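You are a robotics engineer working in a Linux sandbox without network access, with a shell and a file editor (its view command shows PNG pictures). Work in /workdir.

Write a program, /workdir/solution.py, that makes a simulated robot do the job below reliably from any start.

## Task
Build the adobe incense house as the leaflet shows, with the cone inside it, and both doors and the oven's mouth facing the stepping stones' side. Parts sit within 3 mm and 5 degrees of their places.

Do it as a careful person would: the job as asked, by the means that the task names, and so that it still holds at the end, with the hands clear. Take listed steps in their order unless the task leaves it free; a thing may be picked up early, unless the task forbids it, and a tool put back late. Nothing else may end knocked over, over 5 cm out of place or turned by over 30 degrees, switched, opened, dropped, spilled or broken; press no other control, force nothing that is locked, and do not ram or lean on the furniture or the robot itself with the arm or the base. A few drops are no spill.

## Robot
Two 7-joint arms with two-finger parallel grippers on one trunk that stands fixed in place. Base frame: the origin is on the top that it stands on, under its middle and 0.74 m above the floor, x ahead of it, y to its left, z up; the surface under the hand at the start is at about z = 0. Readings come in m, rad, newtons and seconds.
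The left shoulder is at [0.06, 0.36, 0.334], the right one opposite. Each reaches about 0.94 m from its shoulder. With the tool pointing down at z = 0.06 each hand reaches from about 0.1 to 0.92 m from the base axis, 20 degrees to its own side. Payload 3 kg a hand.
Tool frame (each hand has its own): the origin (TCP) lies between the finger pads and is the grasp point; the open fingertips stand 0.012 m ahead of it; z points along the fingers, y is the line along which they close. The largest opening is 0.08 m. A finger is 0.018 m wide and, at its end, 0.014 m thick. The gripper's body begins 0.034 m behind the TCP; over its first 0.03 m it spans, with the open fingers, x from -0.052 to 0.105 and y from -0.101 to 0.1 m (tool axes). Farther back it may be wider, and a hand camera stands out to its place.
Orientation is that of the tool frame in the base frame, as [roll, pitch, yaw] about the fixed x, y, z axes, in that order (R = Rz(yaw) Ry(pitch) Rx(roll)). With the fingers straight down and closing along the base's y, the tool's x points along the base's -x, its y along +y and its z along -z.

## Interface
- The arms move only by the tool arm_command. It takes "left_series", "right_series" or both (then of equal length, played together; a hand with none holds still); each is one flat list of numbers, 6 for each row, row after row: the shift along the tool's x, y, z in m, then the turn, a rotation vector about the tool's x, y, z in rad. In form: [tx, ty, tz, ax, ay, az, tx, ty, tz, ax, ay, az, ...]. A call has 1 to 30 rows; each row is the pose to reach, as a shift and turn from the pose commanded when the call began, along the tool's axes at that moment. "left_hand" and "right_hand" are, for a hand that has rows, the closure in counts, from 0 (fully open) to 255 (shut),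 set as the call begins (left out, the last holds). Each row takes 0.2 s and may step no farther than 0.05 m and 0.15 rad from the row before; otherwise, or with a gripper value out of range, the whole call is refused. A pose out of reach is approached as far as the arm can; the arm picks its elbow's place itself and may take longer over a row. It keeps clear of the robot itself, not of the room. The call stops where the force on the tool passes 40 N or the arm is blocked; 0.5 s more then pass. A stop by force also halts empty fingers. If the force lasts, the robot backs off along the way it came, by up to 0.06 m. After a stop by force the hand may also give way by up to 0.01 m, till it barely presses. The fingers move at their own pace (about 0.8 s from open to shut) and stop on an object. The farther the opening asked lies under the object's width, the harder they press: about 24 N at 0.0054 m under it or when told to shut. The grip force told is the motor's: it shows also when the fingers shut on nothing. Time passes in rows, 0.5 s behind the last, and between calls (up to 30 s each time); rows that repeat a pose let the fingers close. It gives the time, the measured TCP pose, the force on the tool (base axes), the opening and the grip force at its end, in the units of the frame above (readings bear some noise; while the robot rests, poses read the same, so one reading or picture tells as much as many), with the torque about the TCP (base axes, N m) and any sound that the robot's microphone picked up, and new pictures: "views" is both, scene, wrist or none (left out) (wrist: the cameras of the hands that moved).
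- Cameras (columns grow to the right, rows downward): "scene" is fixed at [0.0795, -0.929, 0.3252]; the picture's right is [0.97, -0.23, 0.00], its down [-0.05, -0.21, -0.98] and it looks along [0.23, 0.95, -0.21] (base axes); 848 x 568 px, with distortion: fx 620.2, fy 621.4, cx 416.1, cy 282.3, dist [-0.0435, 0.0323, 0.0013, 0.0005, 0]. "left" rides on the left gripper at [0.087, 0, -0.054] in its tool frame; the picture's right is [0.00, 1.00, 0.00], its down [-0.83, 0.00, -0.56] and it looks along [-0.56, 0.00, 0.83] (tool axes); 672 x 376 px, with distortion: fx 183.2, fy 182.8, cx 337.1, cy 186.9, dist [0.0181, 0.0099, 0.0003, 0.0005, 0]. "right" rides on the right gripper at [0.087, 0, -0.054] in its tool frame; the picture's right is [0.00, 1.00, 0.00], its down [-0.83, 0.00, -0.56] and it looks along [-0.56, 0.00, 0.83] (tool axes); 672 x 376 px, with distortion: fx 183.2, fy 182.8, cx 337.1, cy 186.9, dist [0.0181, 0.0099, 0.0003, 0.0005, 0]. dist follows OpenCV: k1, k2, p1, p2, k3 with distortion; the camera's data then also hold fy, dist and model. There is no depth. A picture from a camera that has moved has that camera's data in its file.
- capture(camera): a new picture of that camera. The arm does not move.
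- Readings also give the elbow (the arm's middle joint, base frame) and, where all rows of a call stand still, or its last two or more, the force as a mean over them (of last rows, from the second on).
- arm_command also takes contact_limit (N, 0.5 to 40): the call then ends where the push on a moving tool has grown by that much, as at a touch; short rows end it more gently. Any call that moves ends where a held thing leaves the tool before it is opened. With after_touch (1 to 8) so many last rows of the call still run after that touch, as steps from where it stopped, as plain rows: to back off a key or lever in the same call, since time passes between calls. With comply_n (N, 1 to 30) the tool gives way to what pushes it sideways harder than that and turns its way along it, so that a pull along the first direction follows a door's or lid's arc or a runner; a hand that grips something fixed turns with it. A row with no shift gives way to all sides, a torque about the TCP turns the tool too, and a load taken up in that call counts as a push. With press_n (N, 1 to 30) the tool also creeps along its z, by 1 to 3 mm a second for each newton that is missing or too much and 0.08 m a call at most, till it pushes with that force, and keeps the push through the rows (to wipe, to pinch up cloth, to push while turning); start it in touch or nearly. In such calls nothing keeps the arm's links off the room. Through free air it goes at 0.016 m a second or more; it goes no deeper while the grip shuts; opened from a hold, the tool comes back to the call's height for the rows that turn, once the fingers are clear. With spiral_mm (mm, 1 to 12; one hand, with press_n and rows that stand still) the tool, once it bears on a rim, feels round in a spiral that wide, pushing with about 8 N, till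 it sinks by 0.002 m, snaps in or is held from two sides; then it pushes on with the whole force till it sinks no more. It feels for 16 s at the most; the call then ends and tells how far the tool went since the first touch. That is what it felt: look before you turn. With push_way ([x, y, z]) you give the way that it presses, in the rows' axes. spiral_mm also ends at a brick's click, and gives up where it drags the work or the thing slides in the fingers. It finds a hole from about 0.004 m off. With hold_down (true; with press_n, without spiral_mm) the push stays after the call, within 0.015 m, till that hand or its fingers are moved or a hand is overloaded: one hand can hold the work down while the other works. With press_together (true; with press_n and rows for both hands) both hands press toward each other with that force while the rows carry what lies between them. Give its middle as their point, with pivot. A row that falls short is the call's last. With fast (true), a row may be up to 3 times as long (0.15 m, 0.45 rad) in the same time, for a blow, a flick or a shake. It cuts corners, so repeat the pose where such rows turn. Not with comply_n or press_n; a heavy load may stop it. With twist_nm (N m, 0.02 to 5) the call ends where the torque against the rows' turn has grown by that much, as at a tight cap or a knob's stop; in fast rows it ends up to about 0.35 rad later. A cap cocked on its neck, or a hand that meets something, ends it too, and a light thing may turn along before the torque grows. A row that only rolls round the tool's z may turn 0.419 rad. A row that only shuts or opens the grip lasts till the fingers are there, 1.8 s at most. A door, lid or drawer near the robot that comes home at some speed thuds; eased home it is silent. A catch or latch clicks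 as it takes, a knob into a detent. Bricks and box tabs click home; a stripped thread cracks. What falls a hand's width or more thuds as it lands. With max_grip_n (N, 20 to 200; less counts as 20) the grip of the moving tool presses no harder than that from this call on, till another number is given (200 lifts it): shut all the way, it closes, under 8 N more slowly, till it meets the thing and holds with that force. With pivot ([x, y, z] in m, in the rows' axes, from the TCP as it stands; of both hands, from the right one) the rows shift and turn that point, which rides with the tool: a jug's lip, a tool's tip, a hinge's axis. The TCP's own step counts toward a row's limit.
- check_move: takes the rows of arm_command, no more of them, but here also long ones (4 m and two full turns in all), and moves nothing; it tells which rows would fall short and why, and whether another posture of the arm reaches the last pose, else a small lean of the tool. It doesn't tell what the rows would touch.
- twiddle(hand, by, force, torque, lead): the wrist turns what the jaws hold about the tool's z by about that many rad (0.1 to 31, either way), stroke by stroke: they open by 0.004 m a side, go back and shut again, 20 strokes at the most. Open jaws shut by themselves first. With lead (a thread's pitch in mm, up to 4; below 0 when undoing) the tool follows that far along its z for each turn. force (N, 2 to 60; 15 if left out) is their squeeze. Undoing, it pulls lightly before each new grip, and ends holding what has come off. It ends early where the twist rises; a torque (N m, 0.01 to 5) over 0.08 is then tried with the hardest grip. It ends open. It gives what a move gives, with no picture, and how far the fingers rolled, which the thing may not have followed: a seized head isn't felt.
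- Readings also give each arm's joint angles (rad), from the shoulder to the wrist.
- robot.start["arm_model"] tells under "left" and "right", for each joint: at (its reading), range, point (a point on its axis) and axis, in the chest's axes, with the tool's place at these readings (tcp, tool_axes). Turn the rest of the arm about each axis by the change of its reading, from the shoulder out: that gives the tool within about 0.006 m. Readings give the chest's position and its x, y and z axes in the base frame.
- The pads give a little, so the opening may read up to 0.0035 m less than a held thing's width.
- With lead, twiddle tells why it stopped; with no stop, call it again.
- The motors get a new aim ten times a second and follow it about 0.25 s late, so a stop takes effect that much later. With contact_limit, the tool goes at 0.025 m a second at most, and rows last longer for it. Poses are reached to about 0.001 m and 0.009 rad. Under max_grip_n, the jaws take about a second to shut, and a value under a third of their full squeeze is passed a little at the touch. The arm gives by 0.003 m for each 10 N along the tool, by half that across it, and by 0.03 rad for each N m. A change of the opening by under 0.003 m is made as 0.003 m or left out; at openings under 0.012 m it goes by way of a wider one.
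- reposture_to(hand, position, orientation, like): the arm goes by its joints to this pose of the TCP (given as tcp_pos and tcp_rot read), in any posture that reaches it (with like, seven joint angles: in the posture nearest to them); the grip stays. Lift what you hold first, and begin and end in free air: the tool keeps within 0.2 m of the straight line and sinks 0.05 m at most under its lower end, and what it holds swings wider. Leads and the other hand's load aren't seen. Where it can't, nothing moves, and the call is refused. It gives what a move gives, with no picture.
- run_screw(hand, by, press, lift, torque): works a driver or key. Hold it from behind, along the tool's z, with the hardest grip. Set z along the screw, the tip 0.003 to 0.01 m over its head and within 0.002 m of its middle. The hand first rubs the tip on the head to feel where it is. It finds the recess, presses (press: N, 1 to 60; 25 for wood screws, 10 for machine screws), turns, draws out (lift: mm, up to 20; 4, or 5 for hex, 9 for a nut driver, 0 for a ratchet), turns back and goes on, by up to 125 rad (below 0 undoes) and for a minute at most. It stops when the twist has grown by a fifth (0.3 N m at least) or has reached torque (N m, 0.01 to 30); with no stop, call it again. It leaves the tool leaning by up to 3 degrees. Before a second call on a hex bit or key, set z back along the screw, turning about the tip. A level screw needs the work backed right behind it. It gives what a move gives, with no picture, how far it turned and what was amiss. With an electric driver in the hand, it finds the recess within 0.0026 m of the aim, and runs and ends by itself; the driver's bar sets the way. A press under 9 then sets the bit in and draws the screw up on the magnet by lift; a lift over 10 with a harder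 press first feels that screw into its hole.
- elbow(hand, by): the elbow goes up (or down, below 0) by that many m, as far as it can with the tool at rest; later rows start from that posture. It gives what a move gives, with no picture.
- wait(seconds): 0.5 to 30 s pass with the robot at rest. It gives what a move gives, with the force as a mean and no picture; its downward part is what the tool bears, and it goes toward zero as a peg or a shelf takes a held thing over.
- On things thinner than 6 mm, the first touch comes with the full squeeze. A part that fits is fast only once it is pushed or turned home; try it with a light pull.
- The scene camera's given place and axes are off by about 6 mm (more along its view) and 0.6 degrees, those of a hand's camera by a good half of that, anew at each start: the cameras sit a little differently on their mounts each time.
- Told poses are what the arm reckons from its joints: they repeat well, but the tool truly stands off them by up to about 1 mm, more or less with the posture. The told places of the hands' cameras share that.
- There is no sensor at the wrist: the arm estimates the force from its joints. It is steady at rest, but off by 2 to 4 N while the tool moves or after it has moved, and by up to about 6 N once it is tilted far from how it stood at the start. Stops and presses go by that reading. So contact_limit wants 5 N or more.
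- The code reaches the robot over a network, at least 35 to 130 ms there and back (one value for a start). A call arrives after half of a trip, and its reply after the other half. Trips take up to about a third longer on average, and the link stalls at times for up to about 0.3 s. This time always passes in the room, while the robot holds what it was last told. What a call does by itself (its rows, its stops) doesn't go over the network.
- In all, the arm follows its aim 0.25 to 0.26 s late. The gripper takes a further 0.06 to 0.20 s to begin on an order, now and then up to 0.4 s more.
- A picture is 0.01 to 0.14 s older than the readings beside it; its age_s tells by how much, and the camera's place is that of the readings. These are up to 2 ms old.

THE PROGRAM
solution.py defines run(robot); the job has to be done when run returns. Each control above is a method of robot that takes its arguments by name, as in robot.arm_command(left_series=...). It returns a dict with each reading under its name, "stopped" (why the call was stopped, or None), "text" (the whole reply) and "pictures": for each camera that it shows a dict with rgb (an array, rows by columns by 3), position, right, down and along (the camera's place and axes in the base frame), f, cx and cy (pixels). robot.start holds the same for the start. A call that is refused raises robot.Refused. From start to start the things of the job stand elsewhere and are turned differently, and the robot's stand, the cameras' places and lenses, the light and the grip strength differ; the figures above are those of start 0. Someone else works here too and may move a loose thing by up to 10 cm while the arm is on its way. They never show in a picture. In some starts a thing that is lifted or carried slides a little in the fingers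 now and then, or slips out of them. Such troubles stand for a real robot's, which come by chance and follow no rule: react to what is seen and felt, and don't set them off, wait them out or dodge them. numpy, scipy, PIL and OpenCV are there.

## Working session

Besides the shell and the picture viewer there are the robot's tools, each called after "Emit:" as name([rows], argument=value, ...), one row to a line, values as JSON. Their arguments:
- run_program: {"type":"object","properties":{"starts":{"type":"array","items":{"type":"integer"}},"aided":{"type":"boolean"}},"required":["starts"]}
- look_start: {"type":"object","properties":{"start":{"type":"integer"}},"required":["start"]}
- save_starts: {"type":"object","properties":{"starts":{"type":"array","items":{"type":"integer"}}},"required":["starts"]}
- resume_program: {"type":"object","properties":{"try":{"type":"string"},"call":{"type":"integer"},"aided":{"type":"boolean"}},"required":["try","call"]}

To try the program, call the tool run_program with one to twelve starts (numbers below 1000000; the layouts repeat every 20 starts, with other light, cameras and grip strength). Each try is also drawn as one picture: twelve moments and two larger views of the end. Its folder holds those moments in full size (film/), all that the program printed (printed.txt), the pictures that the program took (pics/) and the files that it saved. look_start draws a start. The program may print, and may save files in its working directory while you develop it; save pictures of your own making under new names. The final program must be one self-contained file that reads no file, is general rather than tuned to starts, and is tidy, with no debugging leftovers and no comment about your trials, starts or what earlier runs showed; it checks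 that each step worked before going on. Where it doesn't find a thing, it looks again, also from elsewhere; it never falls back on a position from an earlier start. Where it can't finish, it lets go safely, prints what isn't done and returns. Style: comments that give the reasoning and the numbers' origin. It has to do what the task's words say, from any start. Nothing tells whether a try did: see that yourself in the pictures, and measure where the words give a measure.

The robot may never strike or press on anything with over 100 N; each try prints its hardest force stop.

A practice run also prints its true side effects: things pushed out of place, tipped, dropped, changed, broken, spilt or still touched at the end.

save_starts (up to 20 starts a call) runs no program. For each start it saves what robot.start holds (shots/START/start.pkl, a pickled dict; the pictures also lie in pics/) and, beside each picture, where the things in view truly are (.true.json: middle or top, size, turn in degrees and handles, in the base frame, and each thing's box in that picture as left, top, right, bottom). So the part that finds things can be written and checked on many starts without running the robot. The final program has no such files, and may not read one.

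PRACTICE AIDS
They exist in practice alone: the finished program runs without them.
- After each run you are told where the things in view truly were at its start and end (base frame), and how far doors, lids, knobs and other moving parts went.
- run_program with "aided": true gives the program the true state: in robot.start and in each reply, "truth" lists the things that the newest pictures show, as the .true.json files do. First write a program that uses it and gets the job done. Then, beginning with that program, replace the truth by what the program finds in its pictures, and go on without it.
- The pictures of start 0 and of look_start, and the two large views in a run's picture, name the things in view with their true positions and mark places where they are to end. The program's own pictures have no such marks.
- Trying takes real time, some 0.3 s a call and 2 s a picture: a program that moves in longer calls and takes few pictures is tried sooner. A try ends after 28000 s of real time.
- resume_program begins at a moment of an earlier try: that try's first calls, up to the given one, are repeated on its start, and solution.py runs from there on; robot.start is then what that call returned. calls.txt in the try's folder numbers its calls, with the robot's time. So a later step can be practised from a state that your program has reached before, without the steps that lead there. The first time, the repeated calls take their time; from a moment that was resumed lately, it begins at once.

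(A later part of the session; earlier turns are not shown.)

```bash
cd /workdir && cat src/g_plan.py
```

```text
# ----------------------------------------------------------------------------
# Planning: grasps, clearances and routes
# ----------------------------------------------------------------------------

def in_corridor(at, farthest):
    """The stance, moved out from the arms' feet and the mast, and back to `farthest` from the leaflets."""
    nearest = 0.35 - 0.18 * min(((abs(at[1]) - 0.36) / 0.3) ** 2, 1)
    return stance(np.clip(at[0], nearest, farthest), *at[1:])


class Obstacles:
    """Fixed things, the robot's own body and the table, to measure clearances against."""

    def __init__(self, things):
        self.solids = [(apply(thing.at, piece.points), piece.planes @ inverse(thing.at))
                       for thing in things + KEEP_OUT for piece in thing.shape.pieces]
        self.low = np.array([points.min(0) for points, _ in self.solids])
        self.high = np.array([points.max(0) for points, _ in self.solids])

    def gap(self, things, least=20 * MM, table=True):
        """The least clearance of some things, up to `least`. Face planes give a safe lower bound."""
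        for thing in things:
            for piece in thing.shape.pieces:
                points = apply(thing.at, piece.points)
                if table:
                    least = min(least, points[:, 2].min())
                apart = np.maximum(self.low - points.max(0), points.min(0) - self.high).max(1)
                for number in np.nonzero(apart < least)[0]:
                    other_points, other_planes = self.solids[number]
                    planes = piece.planes @ inverse(thing.at)
                    least = min(least, max(apart[number],
                                           ((points @ other_planes[:, :3].T).min(0) + other_planes[:, 3]).max(),
                                           ((other_points @ planes[:, :3].T).min(0) + planes[:, 3]).max()))
        return least

    def hand_gap(self, at, opening, load=None):
        """The clearance of a whole hand, and of its load (a thing in the tool's frame)."""
        tool = tool_at(at)
        carried = [load.moved(tool @ load.at)] if load else []
        return self.gap(hand_things(tool, opening) + [Thing("hand", FITTINGS, tool)] + carried)

    def crowding(self, at, opening, along_fingers=False, part=None, finger_margin=1 * MM):
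        """The cost of coming down to a stance: 0 with room to spare, infinite with none.

        The fingers may touch the part, the rest of the hand may not."""
        finger_gap, hand_gap = 4 * MM, 16 * MM
        for rise in (0, 0.012, 0.03, 0.055, 0.085):
            tool = tool_at(raised(at, at[2] + rise, along_fingers))
            palm, *fingers = hand_things(tool, opening)
            rest = [palm, Thing("hand", FITTINGS, tool)]
            finger_gap, hand_gap = self.gap(fingers, finger_gap), self.gap(rest, hand_gap)
            if part and not rise:
                hand_gap = Obstacles([part]).gap(rest, hand_gap)
            if finger_gap < finger_margin or hand_gap < 4 * MM:
                return np.inf
        return (4 * MM - finger_gap) / (1.5 * MM) + (16 * MM - hand_gap) / (4 * MM)

    def routes(self, start, end, opening, load=None):
        """Clear ways up, across and down again, lowest first."""
        needed = max(0.8 * min(self.hand_gap(at, opening, load) for at in (start, end)), 3 * MM)
        # At 0.18 m a carried wall clears the house; at 0.34 m it clears the leaflets.
        for height, farthest, slanting in itertools.product((0.18, 0.25, 0.34), (1.0, 0.36), (True, False)):
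            first, last = raised(start, height), raised(end, height)
            way = [in_corridor(at, farthest) for at in [first] + steps_along(first, [last], 0.15, 1.2)]
            if slanting and np.allclose([way[0], way[-1]], [first, last]):
                continue
            if not slanting:
                way = [first] + way + [last]
            checked = steps_along(start, way + [end], 0.02, 0.15) if slanting else steps_along(first, way, 0.02, 0.15)
            if all(self.hand_gap(at, opening, load) > needed for at in checked):
                way = [start] + way + [end]
                yield [at for before, at in zip(way, way[1:]) if not np.allclose(before, at)] or [end]


OPEN_TABLE = Obstacles([])


class Grasp:
    """The tool's pose in a part's frame, the width held, and the openings before and after."""

    def __init__(self, tool, width, wide, loose, cost, along_fingers, exact=False, turning=False):
        self.tool, self.cost = tool, cost
        self.width, self.wide, self.loose = width * MM, wide * MM, loose * MM
        self.along_fingers = along_fingers  # The way that the hand comes and goes; otherwise straight down and up.
        self.exact = exact  # It keeps the part well enough in place to set it into a seat.
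        self.turning = turning  # It serves to turn a fallen part over.

    def hover(self, at):
        """The stance for a first look: fingertips above every loose part, and well above this stance."""
        return raised(at, max(0.11, at[2] + 0.045), self.along_fingers)

    def lifted_clear(self, at, load):
        """The stance in which the lift ends. A fallen part goes straight up, out of whatever it lies among."""
        if self.turning:
            return at + (0.085 - load.moved(tool_at(at) @ load.at).points[:, 2].min()).clip(0.03) * RISE
        return self.hover(at)


def upright_grasp(kind, x, floor, heading, pitch, width, spare, cost):
    # The finger's end is 12 mm ahead of the tool's origin and reaches 9.3 mm to each side.
    tip = 12 * np.array([abs(np.sin(pitch)), np.cos(pitch)]) + 9.3 * np.array([np.cos(pitch), abs(np.sin(pitch))])
    # At a beam's end the fingers reach no farther in than upright ones would. Laid far over, they reach just
    # past the part's middle, which keeps the hand off what it leans away from; a round part may creep out then.
    laid_over = not -40 * DEG < pitch < 28 * DEG
    reach = 9.3 if abs(x) > 40 else 6.5 if laid_over else tip[0]
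    back = np.sign(pitch) * (tip[0] - reach)
    tool = tool_at(stance((x - back * np.cos(heading)) * MM, -back * np.sin(heading) * MM, (floor + tip[1]) * MM, heading, pitch))
    # Between two beams there is room only for the least step that the jaws can make.
    return Grasp(tool, width, width + 2 * spare, width + (3.3 if spare < 6 else 6), cost,
                 abs(pitch) > 20 * DEG and "wall" not in kind, exact=not (laid_over and kind in SEEM_ROUND))


ANY_WAY, TWO_WAYS, CROSSWAYS = range(0, 360, 15), (0, 180), (90, 270)
# A pad may lie right across the oven's mouth, but not on one edge of it.
OVEN_WAYS = [angle for angle in ANY_WAY if angle % 180 not in (15, 165)]
WALL_HOLDS = [(0, 37, TWO_WAYS, 10, 6, 0), (0, 52, TWO_WAYS, 10, 6, 3)]
# Where to hold each part: x, height of the fingertips, headings, width, the spare room for each finger on the
# way down (mm, degrees), and a cost. The free holds keep the fingertips a millimetre or more above the rim of
# the part's seat; the dear ones are for getting a part out of a tight spot.
HOLDS = {
    "holder": [(0, 8.5, ANY_WAY, 32.2, 10, 0), (0, 3.5, ANY_WAY, 32.2, 5, 4)],
    "cone": [(0, 10, ANY_WAY, 14.6, 10, 0), (0, 4, ANY_WAY, 14.6, 5, 4)],
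    "door wall": WALL_HOLDS,
    "plain wall": WALL_HOLDS,
    "short wall": WALL_HOLDS + [(0, 45, CROSSWAYS, 54, 5, 4)],
    # Beside a short wall there is no room for a finger, but the beams' ends stand out of the house.
    # A beam that points away from the camera is mostly hidden by the fingers.
    "beam": [(0, 2.5, TWO_WAYS, 10, 5, 0), (49, 1, [0], 10, 5, 0), (-49, 1, [180], 10, 5, 0),
             (49, 1, [180], 10, 5, 2), (-49, 1, [0], 10, 5, 2)],
    "roof": [(BLOCK_AT[0], 10.5, range(0, 360, 90), 18, 8, 0), (0, 1.5, TWO_WAYS, 54, 6, 4)],
    "room": [(0, 12.5, CROSSWAYS, 42, 10, 0), (0, 21.5, TWO_WAYS, 36, 10, 0), (0, 21.5, CROSSWAYS, 42, 5, 2)],
    "chimney": [(0, 7, ANY_WAY, 22.2, 10, 0), (0, 18, ANY_WAY, 21.4, 5, 3)],
    "oven": [(0, 9.5, OVEN_WAYS, 41.8, 10, 0), (0, 16, OVEN_WAYS, 41.8, 5, 3)],
    "cactus": [(0, 42, TWO_WAYS, 13, 10, 0), (0, 60, range(0, 360, 30), 13, 6, 5)],
}
# The steepest pitches are for parts close to an arm's foot. Negative ones tip the camera up, out of the way.
GRASPS = {kind: [upright_grasp(kind, x, floor, heading * DEG, pitch * DEG, width, spare, cost)
                 for x, floor, headings, width, spare, cost in holds
                 for heading in headings for pitch in (0, -12, 12, -18, 18, -24, 24, 30, -36, 36, -45, -53)]
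          for kind, holds in HOLDS.items()}

RADIAL = list(circle(0, 0, 0, 1, 24)[:-1])
LONG_WALL_PINCHES = [([Z], 60.7, (-46, 46), 0, 36.4), ([Z], 66.7, (-13, 13), 0, 33.4),
                     ([Y], 10, (-46, -13, 13, 46), 0, (16, 36, 57))]
# Where a fallen part can be pinched: closing lines, width, and the x, y and z of points between the pads (mm).
PINCHES = {
    "holder": [(RADIAL[:12], 32.2, 0, 0, (5, 8, 11)), ([Z], 15.8, (-12, 12), 0, 8)],
    "cone": [(RADIAL[:12], 14.6, 0, 0, (7, 11, 14.5))],
    "door wall": LONG_WALL_PINCHES,
    "plain wall": LONG_WALL_PINCHES,
    "short wall": [([X], 54, 0, 0, (16, 36, 57)), ([Z], 66.7, 0, 0, 33.4), ([Y], 10, (-17, 0, 17), 0, (16, 36, 57))],
    "beam": [([Y, Z], 10, (-45, -25, 0, 25, 45), 0, 5)],
    "roof": [([Y], 54, (-37, 0, 37), 0, 3.3), ([Z], 6.6, (-38, 5, 38), (-20, 20), 3.3), ([X, Y], 18, -18, 0, 15)],
    "room": [([X], 42, 0, (-9, 0, 9), (8, 16, 24)), ([Y], 36, (-12, 0, 12), 0, (8, 16, 24)),
             ([Z], 32.5, (-14, 14), (-10, 10), 16.3)],
    "chimney": [(RADIAL[:12], 22.2, 0, 0, (7, 12, 17))],
    "oven": [(RADIAL[:12], 41.8, 0, 0, (8, 13, 17))],
    "cactus": [([X], 33, 0, 0, 46), ([Y], 13, 0, 0, (42, 58)), (RADIAL[:12], 25.8, 0, 0, 12), (RADIAL[3:10], 13, 0, 0, 62)],
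}
# Where such a point may lie on the pad (the tool's x and z in mm), and a cost: near its corner it may work loose.
PAD_SPOTS = [(0, 3, 0), (0, 8, 0.5), (5, 7.5, 1.5), (-5, 7.5, 1.5), (6.5, 9.3, 3), (-6.5, 9.3, 3)]
LONG_WALL_RESTS = [([Z], 0, 0), ([X, -X], 1, 0), ([Y, -Y], 2, 20)]
# How a part can rest: which of its axes may point up, how many quarter turns that is from upright, and
# the tilt (degrees) from which it settles so, at about half of its tipping angle. The roof cannot stand
# on edge, so it is leaned over and let down.
RESTS = {
    "holder": [([Z], 0, 30), (RADIAL, 1, 12), ([-Z], 2, 30)],
    "cone": [([Z], 0, 18), (RADIAL, 1, 18)],
    "door wall": LONG_WALL_RESTS,
    "plain wall": LONG_WALL_RESTS,
    "short wall": [([Z], 0, 0), ([X, -X], 1, 0), ([Y, -Y], 1, 20)],
    "beam": [([Y, -Y, Z, -Z], 0, 10)],
    "roof": [([Z], 0, 75), ([-Z], 2, 20)],
    "room": [([Z], 0, 20), ([X, -X, Y, -Y], 1, 20), ([-Z], 2, 20)],
    "chimney": [([Z], 0, 18), (RADIAL, 1, 20), ([-Z], 2, 18)],
    "oven": [([Z], 0, 25), (RADIAL, 1, 10)],
    "cactus": [([Z], 0, 12), ([Y, -Y], 1, 20)],
}


def releases(part, hold, opening):
    """The two best (cost, pose over the origin) in which a part can be let go on a table, with the tool at `hold`."""
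    found = []
    for ups, turns_left, slack in RESTS[part.name]:
        for down in -np.array(ups) @ hold[:3, :3]:
            resting = np.arctan2(down[0], down[2])
            for share in (0, 0.5, 0.75, 1) if slack else [0]:
                pitch = np.sign(resting) * max(abs(resting) - share * slack * DEG, 0)
                if abs(down[1]) < 0.1 and abs(pitch) < 60 * DEG:
                    load = part.moved(tool_at(stance(0, 0, 0, 0, pitch)) @ inverse(hold))
                    at = stance(0.5, 0, -load.points[:, 2].min(), 0, pitch)
                    cost = 8 * turns_left + 3 * share + OPEN_TABLE.crowding(at, opening, True, finger_margin=0.5 * MM) / 2
                    found.append((cost, pose((*-load.centre[:2], at[2])) @ load.at))
    return sorted((option for option in found if option[0] < np.inf), key=lambda option: option[0])[:2]


def turning_grasps(part):
    """Grasps for a part that lies anyhow, with the hand swung about each closing line that is level enough."""
    for lines, width, *places in PINCHES[part.name]:
        lines = np.array(lines) @ part.at[:3, :3].T
        lines = lines[np.abs(lines[:, 2]) < min(np.abs(lines[:, 2]).min() + 0.1, 0.8)]
        points = apply(part.at, np.array(list(itertools.product(*map(np.atleast_1d, places)))) * MM)
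        for line, swing in itertools.product(np.vstack([lines, -lines]), (0, -15, 15, -27, 27, -36, 36, -45, 45, -50, -55)):
            tool = tool_at(stance(0, 0, 0, np.arctan2(-line[0], line[1]), 0, np.arcsin(line[2]))) @ pose(turn=Y * swing * DEG)
            for point, (x, z, cost) in itertools.product(points, PAD_SPOTS):
                tool[:3, 3] = point - tool[:3, :3] @ (x * MM, 0, z * MM)
                # Far from its middle a part hangs heavily on the pads' friction.
                yield Grasp(inverse(part.at) @ tool, width, min(width + 14, 80), min(width + 12, 80),
                            cost + np.linalg.norm(point - part.centre) / (30 * MM), True, turning=True)


def pick_options(arms, part, obstacles):
    """(cost, arm, grasp, stance) for each way to take the part where it stands."""
    options = []
    for grasp in GRASPS[part.name] if part.upright else turning_grasps(part):
        stances = [(arm, arm.stance_for(part.at @ grasp.tool)) for arm in arms]
        strains = [max(arm.strain(at), arm.strain(grasp.hover(at))) for arm, at in stances]
        if min(strains) < np.inf:
            cost = grasp.cost + obstacles.crowding(stances[0][1], grasp.wide, grasp.along_fingers, part)
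            if grasp.turning and cost < np.inf:
                cost += min((release[0] for release in releases(part, grasp.tool, grasp.loose)), default=np.inf)
            options += [(cost + strain, arm, grasp, at) for strain, (arm, at) in zip(strains, stances)]
    return [option for option in options if option[0] < np.inf]


class Placing:
    """The costs of setting a part down at any of some goals, each given as (own cost, pose)."""

    def __init__(self, goals, obstacles):
        self.goals, self.obstacles, self.known = goals, obstacles, {}

    def options(self, arm, part, grasp, hold):
        """(cost, the part's pose, stance) for an arm whose tool is at `hold` in the part's frame."""
        attitudes = releases(part, hold, grasp.loose) if grasp.turning else [(0, np.eye(4))]
        for (own_cost, goal), (release_cost, attitude) in itertools.product(self.goals, attitudes):
            tool = goal @ attitude @ hold
            # For a round part many holds and goals come to the same tool pose.
            key = arm.hand, grasp.loose, (tool.round(4) + 0.0).tobytes()
                at = arm.stance_for(tool)
                cost = max(arm.strain(at), arm.strain(raised(at, at[2] + 0.06, grasp.turning)))
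                if cost < np.inf:
                    # Opening fingers may just brush a neighbouring beam, which has play in its notches.
                    cost += self.obstacles.crowding(at, grasp.loose, grasp.turning, finger_margin=-0.9 * MM)
                self.known[key] = cost, at
            cost, at = self.known[key]
            if cost < np.inf:
                yield own_cost + release_cost + cost, goal @ attitude, at


class Attempts:
    """Options by rising cost. One that proves out of reach makes those with like stances dearer."""

    def __init__(self, costs, limit):
        self.costs, self.limit = np.array(costs, float), limit

    def __iter__(self):
        for _ in range(self.limit):
            if np.isfinite(self.costs).any():
                self.last = self.costs.argmin()
                self.costs[self.last] = np.inf
                yield self.last

    def shun(self, arms, stances, hopeless=True):
        share = np.array([arm is arms[self.last] for arm in arms]) * likeness(np.array(stances), stances[self.last])
        self.costs += np.where(hopeless & (share > 0.9999), np.inf, 2 * share)


def plan_transfer(arms, parts, goals, world, exact=False):
    """The part, arm, grasp and route to it, such that the arm can then also set it on one of the goals."""
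    placing = Placing(goals, Obstacles(world.apart_from(parts if len(parts) == 1 else [])))
    obstacles = {part: Obstacles(world.apart_from([part])) for part in parts}
    picks = [(*option, part) for part in parts for option in pick_options(arms, part, obstacles[part]) if option[2].exact >= exact]
    # Where there are many goals, one of the cheapest holds will suit one of them.
    options = [(cost + more + abs(place[3] - pick[3]) / np.pi, part, arm, grasp, pick, place)
               for cost, arm, grasp, pick, part in sorted(picks, key=lambda option: option[0])[:6000 // max(len(goals), 1)]
               for more, _, place in placing.options(arm, part, grasp, grasp.tool)]
    if not options:
        return None
    costs, _, users, _, picks, places = zip(*options)
    attempts, approaches = Attempts(costs, 70), {}
    for number in attempts:
        cost, part, arm, grasp, pick, place = options[number]
        load, lift = part.moved(inverse(grasp.tool)), pick + part.lift * RISE
        top = grasp.lifted_clear(lift, load)
        if (part, arm, grasp) not in approaches:
            way = next(obstacles[part].routes(arm.stance, grasp.hover(pick), grasp.wide), None)
            leaving = [load.moved(tool_at(at) @ load.at) for at in steps_along(lift, [top], 8 * MM, 1)]
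            # A fallen part may rub along what it has been leaning on.
            clear = way and obstacles[part].gap(leaving) > (-3 if grasp.turning else 1) * MM
            approaches[part, arm, grasp] = way if clear and arm.can_follow(way + [pick, lift, top]) else None
        way = approaches[part, arm, grasp]
        if not way:
            attempts.shun(users, picks)
            continue
        onward = next(obstacles[part].routes(top, over_place(load, place, world), grasp.width, load), None)
        if onward and arm.can_follow(way + onward + [place]):
            print("  plan", part.name, arm.hand, f"cost {cost:.1f}", show(pick), show(place), len(way), len(onward), f"{onward[-2][2]:.2f}")  # DEV
            return part, arm, grasp, way
        attempts.shun(users, places, hopeless=False)
    return None


def over_place(load, place, world):
    """The stance for a first look at a place: with the load above the whole house, which may have been moved."""
    foot = load.moved(tool_at(place) @ load.at).points[:, 2].min()
    top = max(item.points[:, 2].max() for item in world.group(world.plinth))
    return place + max(top - foot + 12 * MM, 45 * MM) * RISE


def plan_look(arms, point, side, eyes, floor, world, hiding=()):
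    """An arm and its route to a view of a point from one side (a base-frame angle), or None.

    The camera may stand at any of the eyes (degrees off that side, distance, height), with the tool above the floor."""
    obstacles = Obstacles(world.apart_from([]))
    hiding = list(hiding) + BODY + [thing for thing in world.apart_from([]) if thing.name == "leaflet"]
    options = []
    for arm, (off, distance, height), pitch in itertools.product(arms, eyes, (0, 20, -20)):
        angle = side + off * DEG
        eye = np.r_[point[:2] + distance * np.array([np.cos(angle), np.sin(angle)]), height]
        tool = tool_at(stance(0, 0, 0, angle + np.pi, pitch * DEG))
        tool[:3, 3] = eye - (tool @ arm.mount.told)[:3, 3]
        at = arm.stance_for(tool)
        cost = max(arm.strain(at), arm.strain(raised(at, 0.11))) + abs(off) / 15 + np.hypot(distance, height) / 0.02
        if cost < np.inf and at[2] > floor and cast(hiding, eye, unit(point - eye)[None])[0][0] > np.linalg.norm(point - eye):
            options.append((cost + 2 * obstacles.crowding(at, FULL_OPENING, finger_margin=3.9 * MM), arm, at))
    attempts = Attempts([option[0] for option in options], 15)
    for number in attempts:
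        cost, arm, at = options[number]
        way = next(obstacles.routes(arm.stance, raised(at, 0.11), FULL_OPENING), None)
        if way and arm.can_follow(way + [at]):
            print("  look plan", arm.hand, f"cost {cost:.1f}", show(at))  # DEV
            return arm, way + [at]
        attempts.shun(*list(zip(*options))[1:])
    return None
```

```bash
cd /workdir && cat src/h_world.py
```

```text
# ----------------------------------------------------------------------------
# What is on the table, and where each part belongs
# ----------------------------------------------------------------------------

WORK_AREA = (0.0, 0.62, -0.56, 0.55)
FREE_LIFT = 12 * MM
# Parts whose outline fits at several headings, though only one of them is right.
LOOK_ALIKE_WAYS = {"door wall": 2, "roof": 2, "room": 4, "oven": 24, "cactus": 2}
# The things to find, large ones first, and what lies in the slots of each (kind, x, y, z in mm).
INVENTORY = [("leaflet", []), ("leaflet", []), ("plinth", []),
             ("rack", [("door wall", 0, -44, 9), ("plain wall", 0, 0, 9), ("short wall", -36, 44, 9), ("short wall", 36, 44, 9)]),
             ("board", [("beam", 0, y, 14) for y in (-38, 0, 38)]),
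             ("barrel", []), ("roof", []), ("room", []), ("cactus", []), ("oven", []), ("holder", []), ("chimney", []), ("cone", [])]
# A leaflet is found by its lower edge: paper on one side, table on the other.
LEAFLET_FOOT = Shape([block((-24, 24), (-235, 235), (0, 4), "table"), block((0, 25), (-210, 210), (0, 4), "cream")])
# Beyond the work area stand other kits, which are not looked at, with their leaflets at the back.
UNSURVEYED = [Thing("unsurveyed", Shape([block((0, 900), ys, (0, 120), ""), block((450, 900), ys, (0, 265), "")]), np.eye(4))
              for ys in ((-900, -590), (590, 900))]


class Seat:
    """A place in the house: the pose in the plinth's frame, and how deep the part sinks in there.

    Guides are the parts that bound it along the plinth's x and y. They have play of their own,
    so the seat goes with them."""

    def __init__(self, name, kind, at, z, depth, turn=0, guides=((), ())):
        self.name, self.kind, self.depth, self.guides = name, kind, depth * MM, guides
        self.at = flat_pose(at[0] * MM, at[1] * MM, turn * DEG, z * MM)
        ways = 24 if kind in ROUND else 1 if kind in LOOK_ALIKE_WAYS else 2
        self.turns = [flat_pose(0, 0, 2 * np.pi * way / ways) for way in range(ways)]


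def in_house(x, y):
    return HOUSE_AT[0] + x, HOUSE_AT[1] + y


LONG_WALLS, SHORT_WALLS = ("door wall", "plain wall"), ("left wall", "right wall")
# The leaflet's steps, in its order. In the 14 mm plinth the slots are 6 mm deep, the round recesses 7 mm.
SEATS = [
    Seat("incense holder", "holder", HOUSE_AT, 7, 7),
    Seat("incense cone", "cone", HOUSE_AT, 15, 8, guides=(["incense holder"],) * 2),
    Seat("door wall", "door wall", in_house(0, -33), 8, 6),
    Seat("plain wall", "plain wall", in_house(0, 33), 8, 6),
    Seat("left wall", "short wall", in_house(-51, 0), 8, 66.7, 90, ((), LONG_WALLS)),
    Seat("right wall", "short wall", in_house(51, 0), 8, 66.7, 90, ((), LONG_WALLS)),
    Seat("left beam", "beam", in_house(-26, 0), 54, 20.7, 90, (LONG_WALLS, ())),
    Seat("right beam", "beam", in_house(26, 0), 54, 20.7, 90, (LONG_WALLS, ())),
    Seat("middle beam", "beam", in_house(0, 0), 54, 20.7, 90, (LONG_WALLS, ())),
    Seat("flat roof", "roof", HOUSE_AT, 64, 10.7, guides=(SHORT_WALLS, LONG_WALLS)),
    Seat("upper room", "room", in_house(*BLOCK_AT), 70.4, 14.2, guides=(["flat roof"],) * 2),
    Seat("chimney pot", "chimney", in_house(*SPIGOT_AT), 70.4, 9.3, guides=(["flat roof"],) * 2),
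    # The oven before the cactus, which would be in the hand's way.
    Seat("dome oven", "oven", OVEN_AT, 7, 7),
    Seat("cactus", "cactus", CACTUS_AT, 7, 7),
]


class Item(Thing):
    """A thing of the job, and what is known of it."""

    def __init__(self, kind, at, base=None):
        super().__init__(kind, SHAPES[kind], at)
        self.base = base  # The item that it stands on and moves with.
        self.level = at[2, 3]  # The height of what it stands on.
        self.found = False
        self.in_doubt = False  # It may have left its place or fallen over, and needs a close look.
        self.lift = FREE_LIFT  # How far it has to go straight up before it is free.
        self.views = []  # The views that show it where it is now.
        self.heading_known = kind not in LOOK_ALIKE_WAYS

    @property
    def upright(self):
        return tilt_of(self.at) < 6 * DEG


class World:
    def __init__(self):
        self.items, self.seated = [], {}
        self.views, self.overviews = [], []  # Of the latest survey.
        for kind, riders in INVENTORY:
            base = Item(kind, np.eye(4))
            self.items += [base] + [Item(name, pose(np.array(at) * MM), base) for name, *at in riders]
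        self.parts = [item for item in self.items if item.name in HOLDS]
        self.plinth = next(item for item in self.items if item.name == "plinth")

    def apart_from(self, things):
        return [item for item in self.items if item.found and item not in things] + UNSURVEYED

    def group(self, base):
        return [base] + [item for item in self.items if item.base is base]

    def loose(self, kind):
        """The parts of a kind that are yet to be placed; one that sits badly in the house comes before all others."""
        parts = [item for item in self.items if item.name == kind and item.found and item not in self.seated.values()]
        return [part for part in parts if part.base is self.plinth] or parts

    def goal(self, seat):
        """Where the seat is now, in the base frame."""
        at = seat.at.copy()
        for axis, guides in enumerate(seat.guides):
            shifts = [(inverse(self.plinth.at) @ self.seated[other.name].at - other.at)[axis, 3]
                      for other in SEATS if other.name in guides]
            at[axis, 3] += np.mean(shifts) if shifts else 0
        return self.plinth.at @ at

    def guides(self, seat):
        return [part for name, part in self.seated.items() if any(name in names for names in seat.guides)]

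    def goals(self, seat):
        return [(0, self.goal(seat) @ turn) for turn in seat.turns]

    def is_bare(self, views, part, point):
        """Whether the views show nothing but table where the part would stand, and round it."""
        radius = part.shape.radius / MM + 12
        patch = Thing("patch", Shape([turned([(radius, 0), (radius, 0.5)], "shaded table", sides=12)]), flat_pose(*point[:2]))
        area, share = colour_match(views, [patch], self.apart_from([])).get("shaded table", (0, 0))
        return area > 100 and share > 0.8

    def free_spots(self, part):
        """Goals (cost, pose) on open table; turned as in the house, the part is easiest to take on from there."""
        obstacles = Obstacles(self.apart_from([]))
        radius = part.shape.radius / MM
        probe = Shape([turned([(radius, 0), (radius, 10)], "", sides=12)])
        ranked = []
        for x, y in itertools.product(np.arange(0.2, 0.45, 0.02), np.arange(-0.32, 0.46, 0.02)):
            room = obstacles.gap([Thing("probe", probe, flat_pose(x, y))], 70 * MM, table=False)
            if room > 25 * MM:
                ranked.append(((70 * MM - room) / (20 * MM) + np.hypot(x - 0.32, y / 2) / 0.08, x, y))
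        spots = []
        for cost, x, y in sorted(ranked):
            if len(spots) < 7 and all(np.hypot(x - a, y - b) > 0.07 for _, a, b in spots):
                spots += [(cost, x, y)] * int(self.is_bare(self.views, part, (x, y)))
        yaw = yaw_of(self.plinth.at)
        return [(cost + abs(turn) / 45 * (part.upright and part.name in LOOK_ALIKE_WAYS), flat_pose(x, y, yaw + turn * DEG))
                for cost, x, y in spots for turn in range(-180, 180, 30)]

    def misfit(self, seat, part):
        """How far a part is off its seat: the distance and the angle."""
        offs = [inverse(self.plinth.at @ seat.at @ turn) @ part.at for turn in seat.turns]
        centre = part.shape.centre
        off = min(offs, key=lambda matrix: abs(yaw_of(matrix)))
        angle = tilt_of(off) if part.name in ROUND else Rotation.from_matrix(off[:3, :3]).magnitude()
        return np.linalg.norm(apply(off, centre) - centre), angle

    def update(self, views, held=None):
        """Check all that is known against a survey's views, and search them for the rest."""
        self.views, self.overviews = views, [Overview(view) for view in views]
        groups = [self.group(item) for item in self.items if item.base is None and item is not held]
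        moved = [group for group in groups if group[0].found and not self.still_there(views, group)]
        for group in moved:
            print("  not where it was:", group[0].name)  # DEV
            group[0].in_doubt = group[0].name in HOLDS
            for item in group:
                item.found = False
        for group in groups:
            if not group[0].found:
                self.search(group)
        for group in moved:
            # A base that is found nowhere else has lost some of what it carried, or lies under it.
            for item in group:
                item.found |= group[0].name not in HOLDS
        for part in self.items:
            if part.found and part.base and not self.shown(views, part):
                print("  has left its base:", part.name)  # DEV
                part.in_doubt = True

    def still_there(self, views, group):
        trial, others = [item.moved(item.at) for item in group], self.apart_from(group)
        showing = nearest_views(views, trial, others, 5)
        if not showing or group[0].name == "leaflet":
            return True
        if settle(showing, trial, others) < 0.62:
            return False
        for item, fitted in zip(group, trial):
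            item.at = fitted.at
        return True

    def shown(self, views, part):
        """Whether the views leave the part's pose unrefuted. Chance edges bear out up to half of an outline."""
        others = self.apart_from([part])
        seen, support = borne_out(nearest_views(views, [part], others, 5), part, others)
        print(f"     shown {part.name} {seen:.0f} {support:.2f}")  # DEV
        return seen < 50 or support > 0.6

    def search(self, group):
        base = group[0]
        level = flat_pose(*base.at[:2, 3], yaw_of(base.at)) if len(group) > 1 else base.at
        template = [item.moved(inverse(level) @ item.at) for item in group]
        others = [thing for thing in self.apart_from(group) if thing not in UNSURVEYED]
        if base.name == "leaflet":
            # A leaflet is only to be kept clear of, so a poorer fit will do.
            needed = 0.45
            trial, support = locate(self.overviews, template, others, (0.35, 0.62, -0.9, 0.4), np.arange(-15, 16, 3) * DEG,
                                    [Thing("leaflet", LEAFLET_FOOT, np.eye(4))])
        else:
            needed = 0.66
            turns = [0] if base.name in ROUND + ("oven",) else np.arange(0, 360, 10) * DEG
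            trial, support = locate(self.overviews, template, others, WORK_AREA, turns)
        print("  search", base.name, f"{support:.2f}", show(trial[0].at) if trial else None)  # DEV
        if support < needed:
            return
        for item, fitted in zip(group, trial):
            item.at, item.found, item.views = fitted.at, True, list(self.views)
            item.heading_known = item.name not in LOOK_ALIKE_WAYS or item in self.seated.values()
        base.level, base.lift = 0.0, FREE_LIFT

    def judge_heading(self, part):
        """Turn the part to the heading that its views bear out; tells whether they leave no doubt."""
        others = self.apart_from([part])
        views = nearest_views(part.views, [part], others, 6)
        margin = heading_margin(views, part, others, LOOK_ALIKE_WAYS[part.name])
        settle(views, [part], others)
        print("  heading", part.name, f"{margin:.0f}", show(part.at))  # DEV
        # Wrong headings lead by up to 5, from noise alone.
        return margin > 14

    def measure(self, views, part, with_heading=True):
        """Fit a resting part to close views."""
        before = part.at
        part.at = lifted(before, part.level - before[2, 3])
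        freedom = Freedom([part], pose(part.centre), (5 * MM, 5 * MM, 0.7 * MM), (0, 0, 8 * DEG * with_heading))
        fit(views, [freedom], self.apart_from([part]))
        record("measure " + part.name, views[-1], self, [freedom])  # DEV
        if freedom.support < 0.6:
            part.at, part.in_doubt = before, True
            raise Trouble(f"the {part.name} is not where it was seen")

    def measure_house(self, view, without=()):
        """Fit the plinth and all on it to a view, and make sure that each large part is still there."""
        house = [item for item in self.group(self.plinth) if item not in without]
        whole = Freedom(house, self.plinth.at, (3 * MM, 3 * MM, 1 * MM), np.array([0.3, 0.3, 2]) * DEG)
        before = [item.at for item in house]
        fit([view], [whole], self.apart_from(house))
        record("house", view, self, [whole])  # DEV
        if whole.support < 0.6:
            for item, at in zip(house, before):
                item.at = at
            raise Trouble("the plinth is not where it was seen")
        for part in house[1:]:
            outline = visible_outline(view, part, self.apart_from([part]))
            # Chance edges bear out up to half of an outline; a true one has over 80 %.
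            if len(outline[0]) > 100 and np.mean(measure_edges(view, part, outline, 2.5)[2] > 0) < 0.6:
                part.in_doubt = True
                raise Trouble(f"the {part.name} is no longer in its place")

    def measure_guides(self, view, seat):
        guides = self.guides(seat)
        if guides:
            freedoms = [Freedom([guide], guide.at, (0.4 * MM, 0.4 * MM, 0), (0, 0, 0.4 * DEG)) for guide in guides]
            fit([view], freedoms, self.apart_from(guides), (2.5, 2))
            record("guides", None, self, freedoms)  # DEV

    def wall_spread(self, view):
        """How far out the top of each long wall leans from the house's middle."""
        walls = [self.seated[name] for name in LONG_WALLS]
        trials = [wall.moved(wall.at) for wall in walls]
        freedoms = [Freedom([trial], trial.at @ pose((0, 0, 6 * MM)), (0, 0, 0), (3 * DEG, 0, 0)) for trial in trials]
        fit([view], freedoms, self.apart_from(walls))
        tops = [apply(inverse(self.plinth.at) @ trial.at, (0, 0, 66 * MM)) for trial in trials]
        return np.abs(np.array(tops)[:, 1] - HOUSE_AT[1] * MM)

    def check_surroundings(self, view, part):
        """Someone may have moved a neighbour, perhaps into the hand's way."""
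        for base in self.items:
            if base.found and base.base is None and base is not part and base.name not in ("leaflet", "barrel"):
                group = self.group(base)
                area, share = max(colour_match([view], group, self.apart_from(group)).values(), default=(0, 1))
                if area > 150 and share < 0.6: print(f"     neighbour {base.name} {area:.0f} {share:.2f}")  # DEV
                if area > 150 and share < 0.15 and np.linalg.norm(base.centre - view.eye) < 0.35:
                    raise Trouble(f"the {base.name} is not where it was seen")
```

```bash
cd /workdir && sed -n 1,300p src/i_job.py
```

```text
# ----------------------------------------------------------------------------
# The job
# ----------------------------------------------------------------------------

# Stances (x, y, z, heading, pitch; m and degrees) from which the left hand's camera covers its half of
# the work area, mirrored for the right. The second round sees it from other sides.
SURVEYS = [[(0.42, 0.47, 0.27, 0, -15), (0.45, 0.28, 0.27, 0, -25), (0.45, 0.09, 0.27, 0, -25),
            (0.27, 0.06, 0.2, 0, -30), (0.29, 0.2, 0.2, -20, -30), (0.36, 0.33, 0.2, -80, -10)],
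           [(0.38, 0.42, 0.22, 40, -15), (0.36, 0.22, 0.22, 60, -15), (0.36, 0.02, 0.2, -30, -25),
            (0.3, 0.0, 0.2, -160, -5), (0.34, 0.2, 0.2, -140, -5), (0.38, 0.4, 0.22, -120, -5)]]
# A hand camera's mount is off by some millimetres and about half a degree.
MOUNT_SPREAD = np.r_[[5 * MM] * 3, [0.5 * DEG] * 3]
# Tries at a seat: twice where it is seen, then a play's width aside (mm along and across the hand's heading).
NUDGES = [(0, 0), (0, 0), (-0.8, 0), (0.8, 0), (0, 0.8), (0, -0.8), (-1.6, 0), (1.6, 0)]
# Places for a camera (degrees off the side wanted, distance, height): near and low for a part's front,
# higher where it is not known what lies about.
FRONT_EYES = [(off, *place) for off in (0, -20, 20, -40, 40, -60, 60)
              for place in ((0.09, 0.085), (0.1, 0.11), (0.12, 0.14), (0.13, 0.18))]
ROUND_EYES = [(off, *place) for off in (0, -20, 20) for place in ((0.11, 0.15), (0.07, 0.185), (0.11, 0.185), (0.16, 0.21))]


class Load:
    """A part in a hand.

    Its pose there is known best from where it stood. The hand's camera cannot tell distance
    to better than a millimetre, so its pictures serve only to follow a change."""

    def __init__(self, part, arm, grasp, at, view, others):
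        self.part, self.arm, self.grasp = part, arm, grasp
        self.at = self.seen = at  # In the tool's frame: where it is, and where pictures make it seem to be.
        self.trusted = True
        # It swivels about the middle of what the pads cover.
        pad = np.mgrid[-9:10, :1, -6:11].reshape(3, -1).T * MM
        covered = part.shape.distance(apply(inverse(at), pad + (0, grasp.width / 2 - 1.5 * MM, 0))) < 0
        self.pinch = pose(pad[covered].mean(0) if covered.any() else (0, 0, 0))
        self.seen, support = self.fitted(view, others, (1 * MM, 0.3 * MM, 1 * MM), 0.5 * DEG)
        print("     held", f"{support:.2f}", show(self.seen @ inverse(self.at)))  # DEV
        if support < 0.5:
            raise Trouble(f"the {part.name} does not lie in the hand as it should")

    def stance_for(self, goal):
        return stance_of(goal @ inverse(self.at), self.arm.stance[3])

    def fitted(self, view, others, shifts, spin, drop=0.0, swivel=0.0):
        """The pose in the tool's frame that fits the view, from a start that much lower and turned, and its support.

        It may shift ahead, between the pads and downward, and spin between them."""
        frame = view.tool @ self.pinch @ pose(turn=Y * stance_of(view.tool, 0)[4])
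        trial = self.part.moved(frame @ pose(Z * drop, Y * swivel) @ inverse(frame) @ view.tool @ self.seen)
        fit([view], [freedom := Freedom([trial], frame @ pose(Z * drop), shifts, Y * spin)], others)
        return inverse(view.tool) @ trial.at, freedom.support

    def track(self, view, others):
        """Follow the part if it has swivelled or slid; gives the change, in the tool's frame.

        Against another background an outline seems to move by up to a pixel, so a freer fit
        counts only where it is clearly better borne out."""
        seen, support = self.seen, borne_out([view], self.part.moved(view.tool @ self.seen), others)[1]
        tried = [support]  # DEV
        starts = list(itertools.product((0, 5 * MM, 10 * MM), (0, -15 * DEG, 15 * DEG)))
        for shifts, count in (((0, 0, 0), 3), ((0, 0, 3 * MM), 9), ((3 * MM, 0.3 * MM, 3 * MM), 9)):
            for start in starts[:count]:
                if support < 0.85:
                    trial, own = self.fitted(view, others, shifts, 6 * DEG, *start)
                    tried.append(own)  # DEV
                    if own > support + 0.15:
                        seen, support = trial, own
        change = seen @ inverse(self.seen)
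        print(f"     track #{view.number} {support:.2f}", *[f"{x:.2f}" for x in tried[:5]], "" if seen is self.seen else "MOVED " + show(change))  # DEV
        if support < 0.5:
            self.trusted = False
            raise Trouble(f"the {self.part.name} does not lie in the hand as it should")
        self.at, self.seen = change @ self.at, seen
        self.part.at = view.tool @ self.at
        return change


class Builder:
    def __init__(self, robot):
        self.arms = [Arm(robot, hand) for hand in SIDE]
        self.world = World()
        self.load = None
        self.along_fingers = False  # How the hand that is down has to come back up.
        self.refits = dict.fromkeys(SEATS, 0)  # How often a part was found to sit badly.

    # ---- Getting an overview

    def park_at_start(self):
        """Up and away from the leaflets, then aside; the arm that is already farther aside goes first."""
        for arm in sorted(self.arms, key=lambda arm: -arm.side * arm.stance[1]):
            up = raised(arm.stance, arm.home[2])
            arm.go(up, stance(0.45, *up[1:]), arm.home)
            arm.settle_home()

    def load_of(self, arm):
        return self.load if self.load and self.load.arm is arm else None

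    def find_way(self, arm, end, onward=()):
        """A route that is clear of all things and that the arm can follow, and go on from; or None."""
        load = self.load_of(arm)
        obstacles = Obstacles(self.world.apart_from([load.part] if load else []))
        routes = obstacles.routes(arm.stance, end, arm.opening, load and load.part.moved(load.at))
        return next((way for way in itertools.islice(routes, 4) if arm.can_follow(way + list(onward))), None)

    def go_home(self, arm):
        way = self.find_way(arm, arm.home)
        if not way:
            # From above the leaflets the joints can take their own way.
            way = [raised(arm.stance, 0.14), in_corridor(raised(arm.stance, 0.2), 0.36)]
            way.append(raised(way[-1], arm.home[2]))
        arm.go(*way)
        arm.settle_home()

    def sweep(self, arm, stops):
        views = []
        for x, y, z, heading, pitch in stops:
            arm.go(stance(x, y * arm.side, z, heading * arm.side * DEG, pitch * DEG))
            views.append(arm.look())
        return views

    def calibrate(self, arm, views):
        """Find the plinth, and by three close views of it the camera's true mount; gives those views."""
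        _, rough = propose([Overview(view) for view in views], [make("plinth", np.eye(4))], [],
                           WORK_AREA, np.arange(0, 360, 6) * DEG, 1)[0]

        def solve(some_views, at):
            freedom = Freedom([make("plinth", at)], at, (15 * MM, 15 * MM, 0.15 * MM), (0.15 * DEG, 0.15 * DEG, 6 * DEG))
            fit(some_views, [freedom], reaches=(12, 8, 6, 4, 3, 2, 2), mount_spread=MOUNT_SPREAD)
            return freedom.support, freedom.things[0].at, arm.mount.error

        guesses = []
        for at in (rough, rough @ flat_pose(0, 0, np.pi)):
            arm.mount.error = np.eye(4)
            guesses.append(solve(nearest_views(views, [make("plinth", at)], [], 4) or views, at))
        support, at, arm.mount.error = max(guesses, key=lambda guess: guess[0])
        if support < 0.75:
            return None
        # Over the plinth's middle the hand is clear of all else, if the plinth is well away from the leaflets.
        x, y = np.clip(at[0, 3], 0.19, 0.32), at[1, 3] * arm.side
        arm.go(stance(x, at[1, 3], 0.18, 40 * DEG * arm.side))
        close = self.sweep(arm, [(x, y, 0.1, heading, 0) for heading in (40, -50, -140)])
        arm.go(raised(arm.stance, 0.2))
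        support = solve(close, at)[0]
        print("  calibrated", arm.hand, f"{support:.2f}", show(arm.mount.error))  # DEV
        return close if support > 0.85 else None

    def first_survey(self):
        views = []
        for arm in self.arms:
            for attempt in range(4):
                own = self.sweep(arm, SURVEYS[attempt // 2])
                close = self.calibrate(arm, own)
                arm.go(stance(0.42, 0.3 * arm.side, 0.3), arm.home)
                arm.settle_home()
                if close:
                    views += own + close
                    break
            else:
                raise Trouble("the plinth was not found")
        self.world.update(views)

    def survey(self):
        """Look over the whole table again, from a second side too if something is missing."""
        for stops in SURVEYS:
            views = []
            for arm in self.arms:
                if not self.load_of(arm):
                    views += self.sweep(arm, stops)
                    self.go_home(arm)
            self.world.update(views, self.load and self.load.part)
            if self.world.plinth.found and all(part.found or part.in_doubt for part in self.world.parts):
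                return

    def look_round(self, point, eyes=ROUND_EYES, floor=0.127):
        """Views of a place from up to six sides. The floor keeps the fingertips above a long wall that stands on end."""
        views, sides = [], list(np.arange(6) * 60 * DEG)
        for arm in sorted(self.arms, key=lambda arm: -arm.side * point[1]):
            if len(views) < 4 and not self.load_of(arm):
                arm.grip(FULL_OPENING)
                facing = arm.easiest_heading(point) + np.pi
                for side in sorted(sides, key=lambda side: arm.side * wrap(side - facing)):
                    plan = plan_look([arm], point, side, eyes, floor, self.world)
                    if plan:
                        arm.go(*plan[1])
                        views.append(arm.look())
                        sides.remove(side)
                self.go_home(arm)
        return views

    def find_strays(self):
        """Look closely wherever a part is in doubt, or a missing one may lie."""
        visited = []
        for _ in range(8):
            place = next((place for place in self.world.likely_places()
                          if all(np.linalg.norm((place - other)[:2]) > 0.05 for other in visited)), None)
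            if place is None:
                return
            visited.append(place)
            self.world.identify(self.look_round(place), place, self.load and self.load.part)

    def learn_heading(self, part):
        """Look at the part from the side where its front should be, till that is certain; tells whether it is."""
        # The oven's mouth is its only mark, and has to be seen from close by to be measured.
        sure = part.heading_known or (self.world.judge_heading(part) and part.name != "oven")
        sides = []
        while not sure:
            front = yaw_of(part.at) - np.pi / 2
            untried = [side for side in front + np.array([0, 120, -120, 60, -60, 180]) * DEG
                       if all(abs(wrap(side - other)) > 35 * DEG for other in sides)]
            if not untried:
                return False
            sides.append(untried[0])
            plan = plan_look(self.arms, part.centre, untried[0], FRONT_EYES, 0, self.world, self.world.apart_from([part]))
            if plan:
                arm, way = plan
                arm.grip(FULL_OPENING)
                arm.go(*way[:-1])
                view = arm.look()
                self.world.measure([view], part, False)
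                self.world.check_surroundings(view, part)
                if arm.feel(way[-1], 5 * MM):
                    raise Trouble(f"the hand met something beside the {part.name}")
                part.views.append(arm.look())
                self.world.measure(part.views[-1:], part, False)
                sure = self.world.judge_heading(part)
                if sure and part.name == "oven":
                    toward_eye = apply(inverse(part.at), part.views[-1].eye)
                    sure = abs(np.arctan2(toward_eye[0], -toward_eye[1])) < 65 * DEG
                    self.world.measure(part.views[-1:], part)
                arm.go(way[-2])
                self.go_home(arm)
        part.heading_known = True
        return True

    # ---- Taking a part

    def blockers(self, parts):
        """The loose parts without any one of which a hand could get at one of these, nearest first."""
        world = self.world
        others = [other for kind in HOLDS for other in world.loose(kind) if other not in parts]
        pairs = [(np.linalg.norm(other.centre - part.centre), part, other) for part in parts for other in others]
        for distance, part, other in sorted(pairs, key=lambda pair: pair[0]):
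            if distance < 0.2:
                options = [len(pick_options(self.arms, part, Obstacles(world.apart_from(gone)))) for gone in ([part], [part, other])]
                if options[1] > options[0]:
                    yield other

    def fetch(self, seat):
        """Take a part for the seat. Failing a hold that serves there, take it, or what hems it in, to set it aside.

        Parts that have fallen are stood up before all else."""
        world = self.world
        for stray in world.strays(seat.kind):
            plan = plan_transfer(self.arms, [stray], world.free_spots(stray), world)
            if plan:
                return self.take(*plan)
        parts = [part for part in world.loose(seat.kind) if part.upright]
        if not world.loose(seat.kind) or not world.plinth.found:
            raise Trouble(f"the {seat.kind if world.plinth.found else 'plinth'} was not found")
        plan = parts and all(map(self.learn_heading, parts)) and plan_transfer(self.arms, parts, world.goals(seat), world, True)
        for choice in itertools.chain([parts], ([other] for other in self.blockers(world.loose(seat.kind)))):
            plan = plan or choice and plan_transfer(self.arms, choice, world.free_spots(choice[0]), world)
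            if plan:
                return self.take(*plan)
        raise Trouble(f"no arm can take the {seat.kind} where it stands")

    def side_views(self, arm, part):
        """A view from about a quarter turn aside, where there is room: it tells the distance that a first view cannot."""
        here, obstacles = arm.stance, Obstacles(self.world.apart_from([]))
        options = [stance(*part.centre[:2], here[2], here[3] + turn * DEG, pitch * DEG)
                   for turn in (80, -80, 55, -55) for pitch in (0, -15)]
        for at in sorted(options, key=lambda at: arm.strain(at) - abs(at[3] - here[3]) / (10 * DEG)):
            if (arm.strain(at) < np.inf and arm.can_follow([at, here])
                    and all(obstacles.hand_gap(step, arm.opening) > 12 * MM for step in steps_along(here, [at], 0.02, 0.15))):
                arm.go(at)
                view = arm.look()
                arm.go(here)
                return [view]
        return []

    def take(self, part, arm, grasp, way):
        def target():
            return stance_of(part.at @ grasp.tool, arm.stance[3])

        world, with_heading = self.world, grasp.turning or part.name not in SEEM_ROUND
        arm.grip(grasp.wide)
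        arm.go(*way)
        views = [arm.look()]
        world.measure(views, part, with_heading)
        world.check_surroundings(views[0], part)
        views += self.side_views(arm, part)
        world.measure(views, part, with_heading)
        hover, lift = grasp.hover(target()), target() + part.lift * RISE
        if not arm.can_follow([hover, target(), lift, grasp.lifted_clear(lift, part.moved(inverse(grasp.tool)))]):
            raise Trouble(f"the {part.name} is out of the {arm.hand} arm's reach")
        self.along_fingers = grasp.along_fingers
        arm.go(hover)
        if arm.feel(target(), 5 * MM):
```

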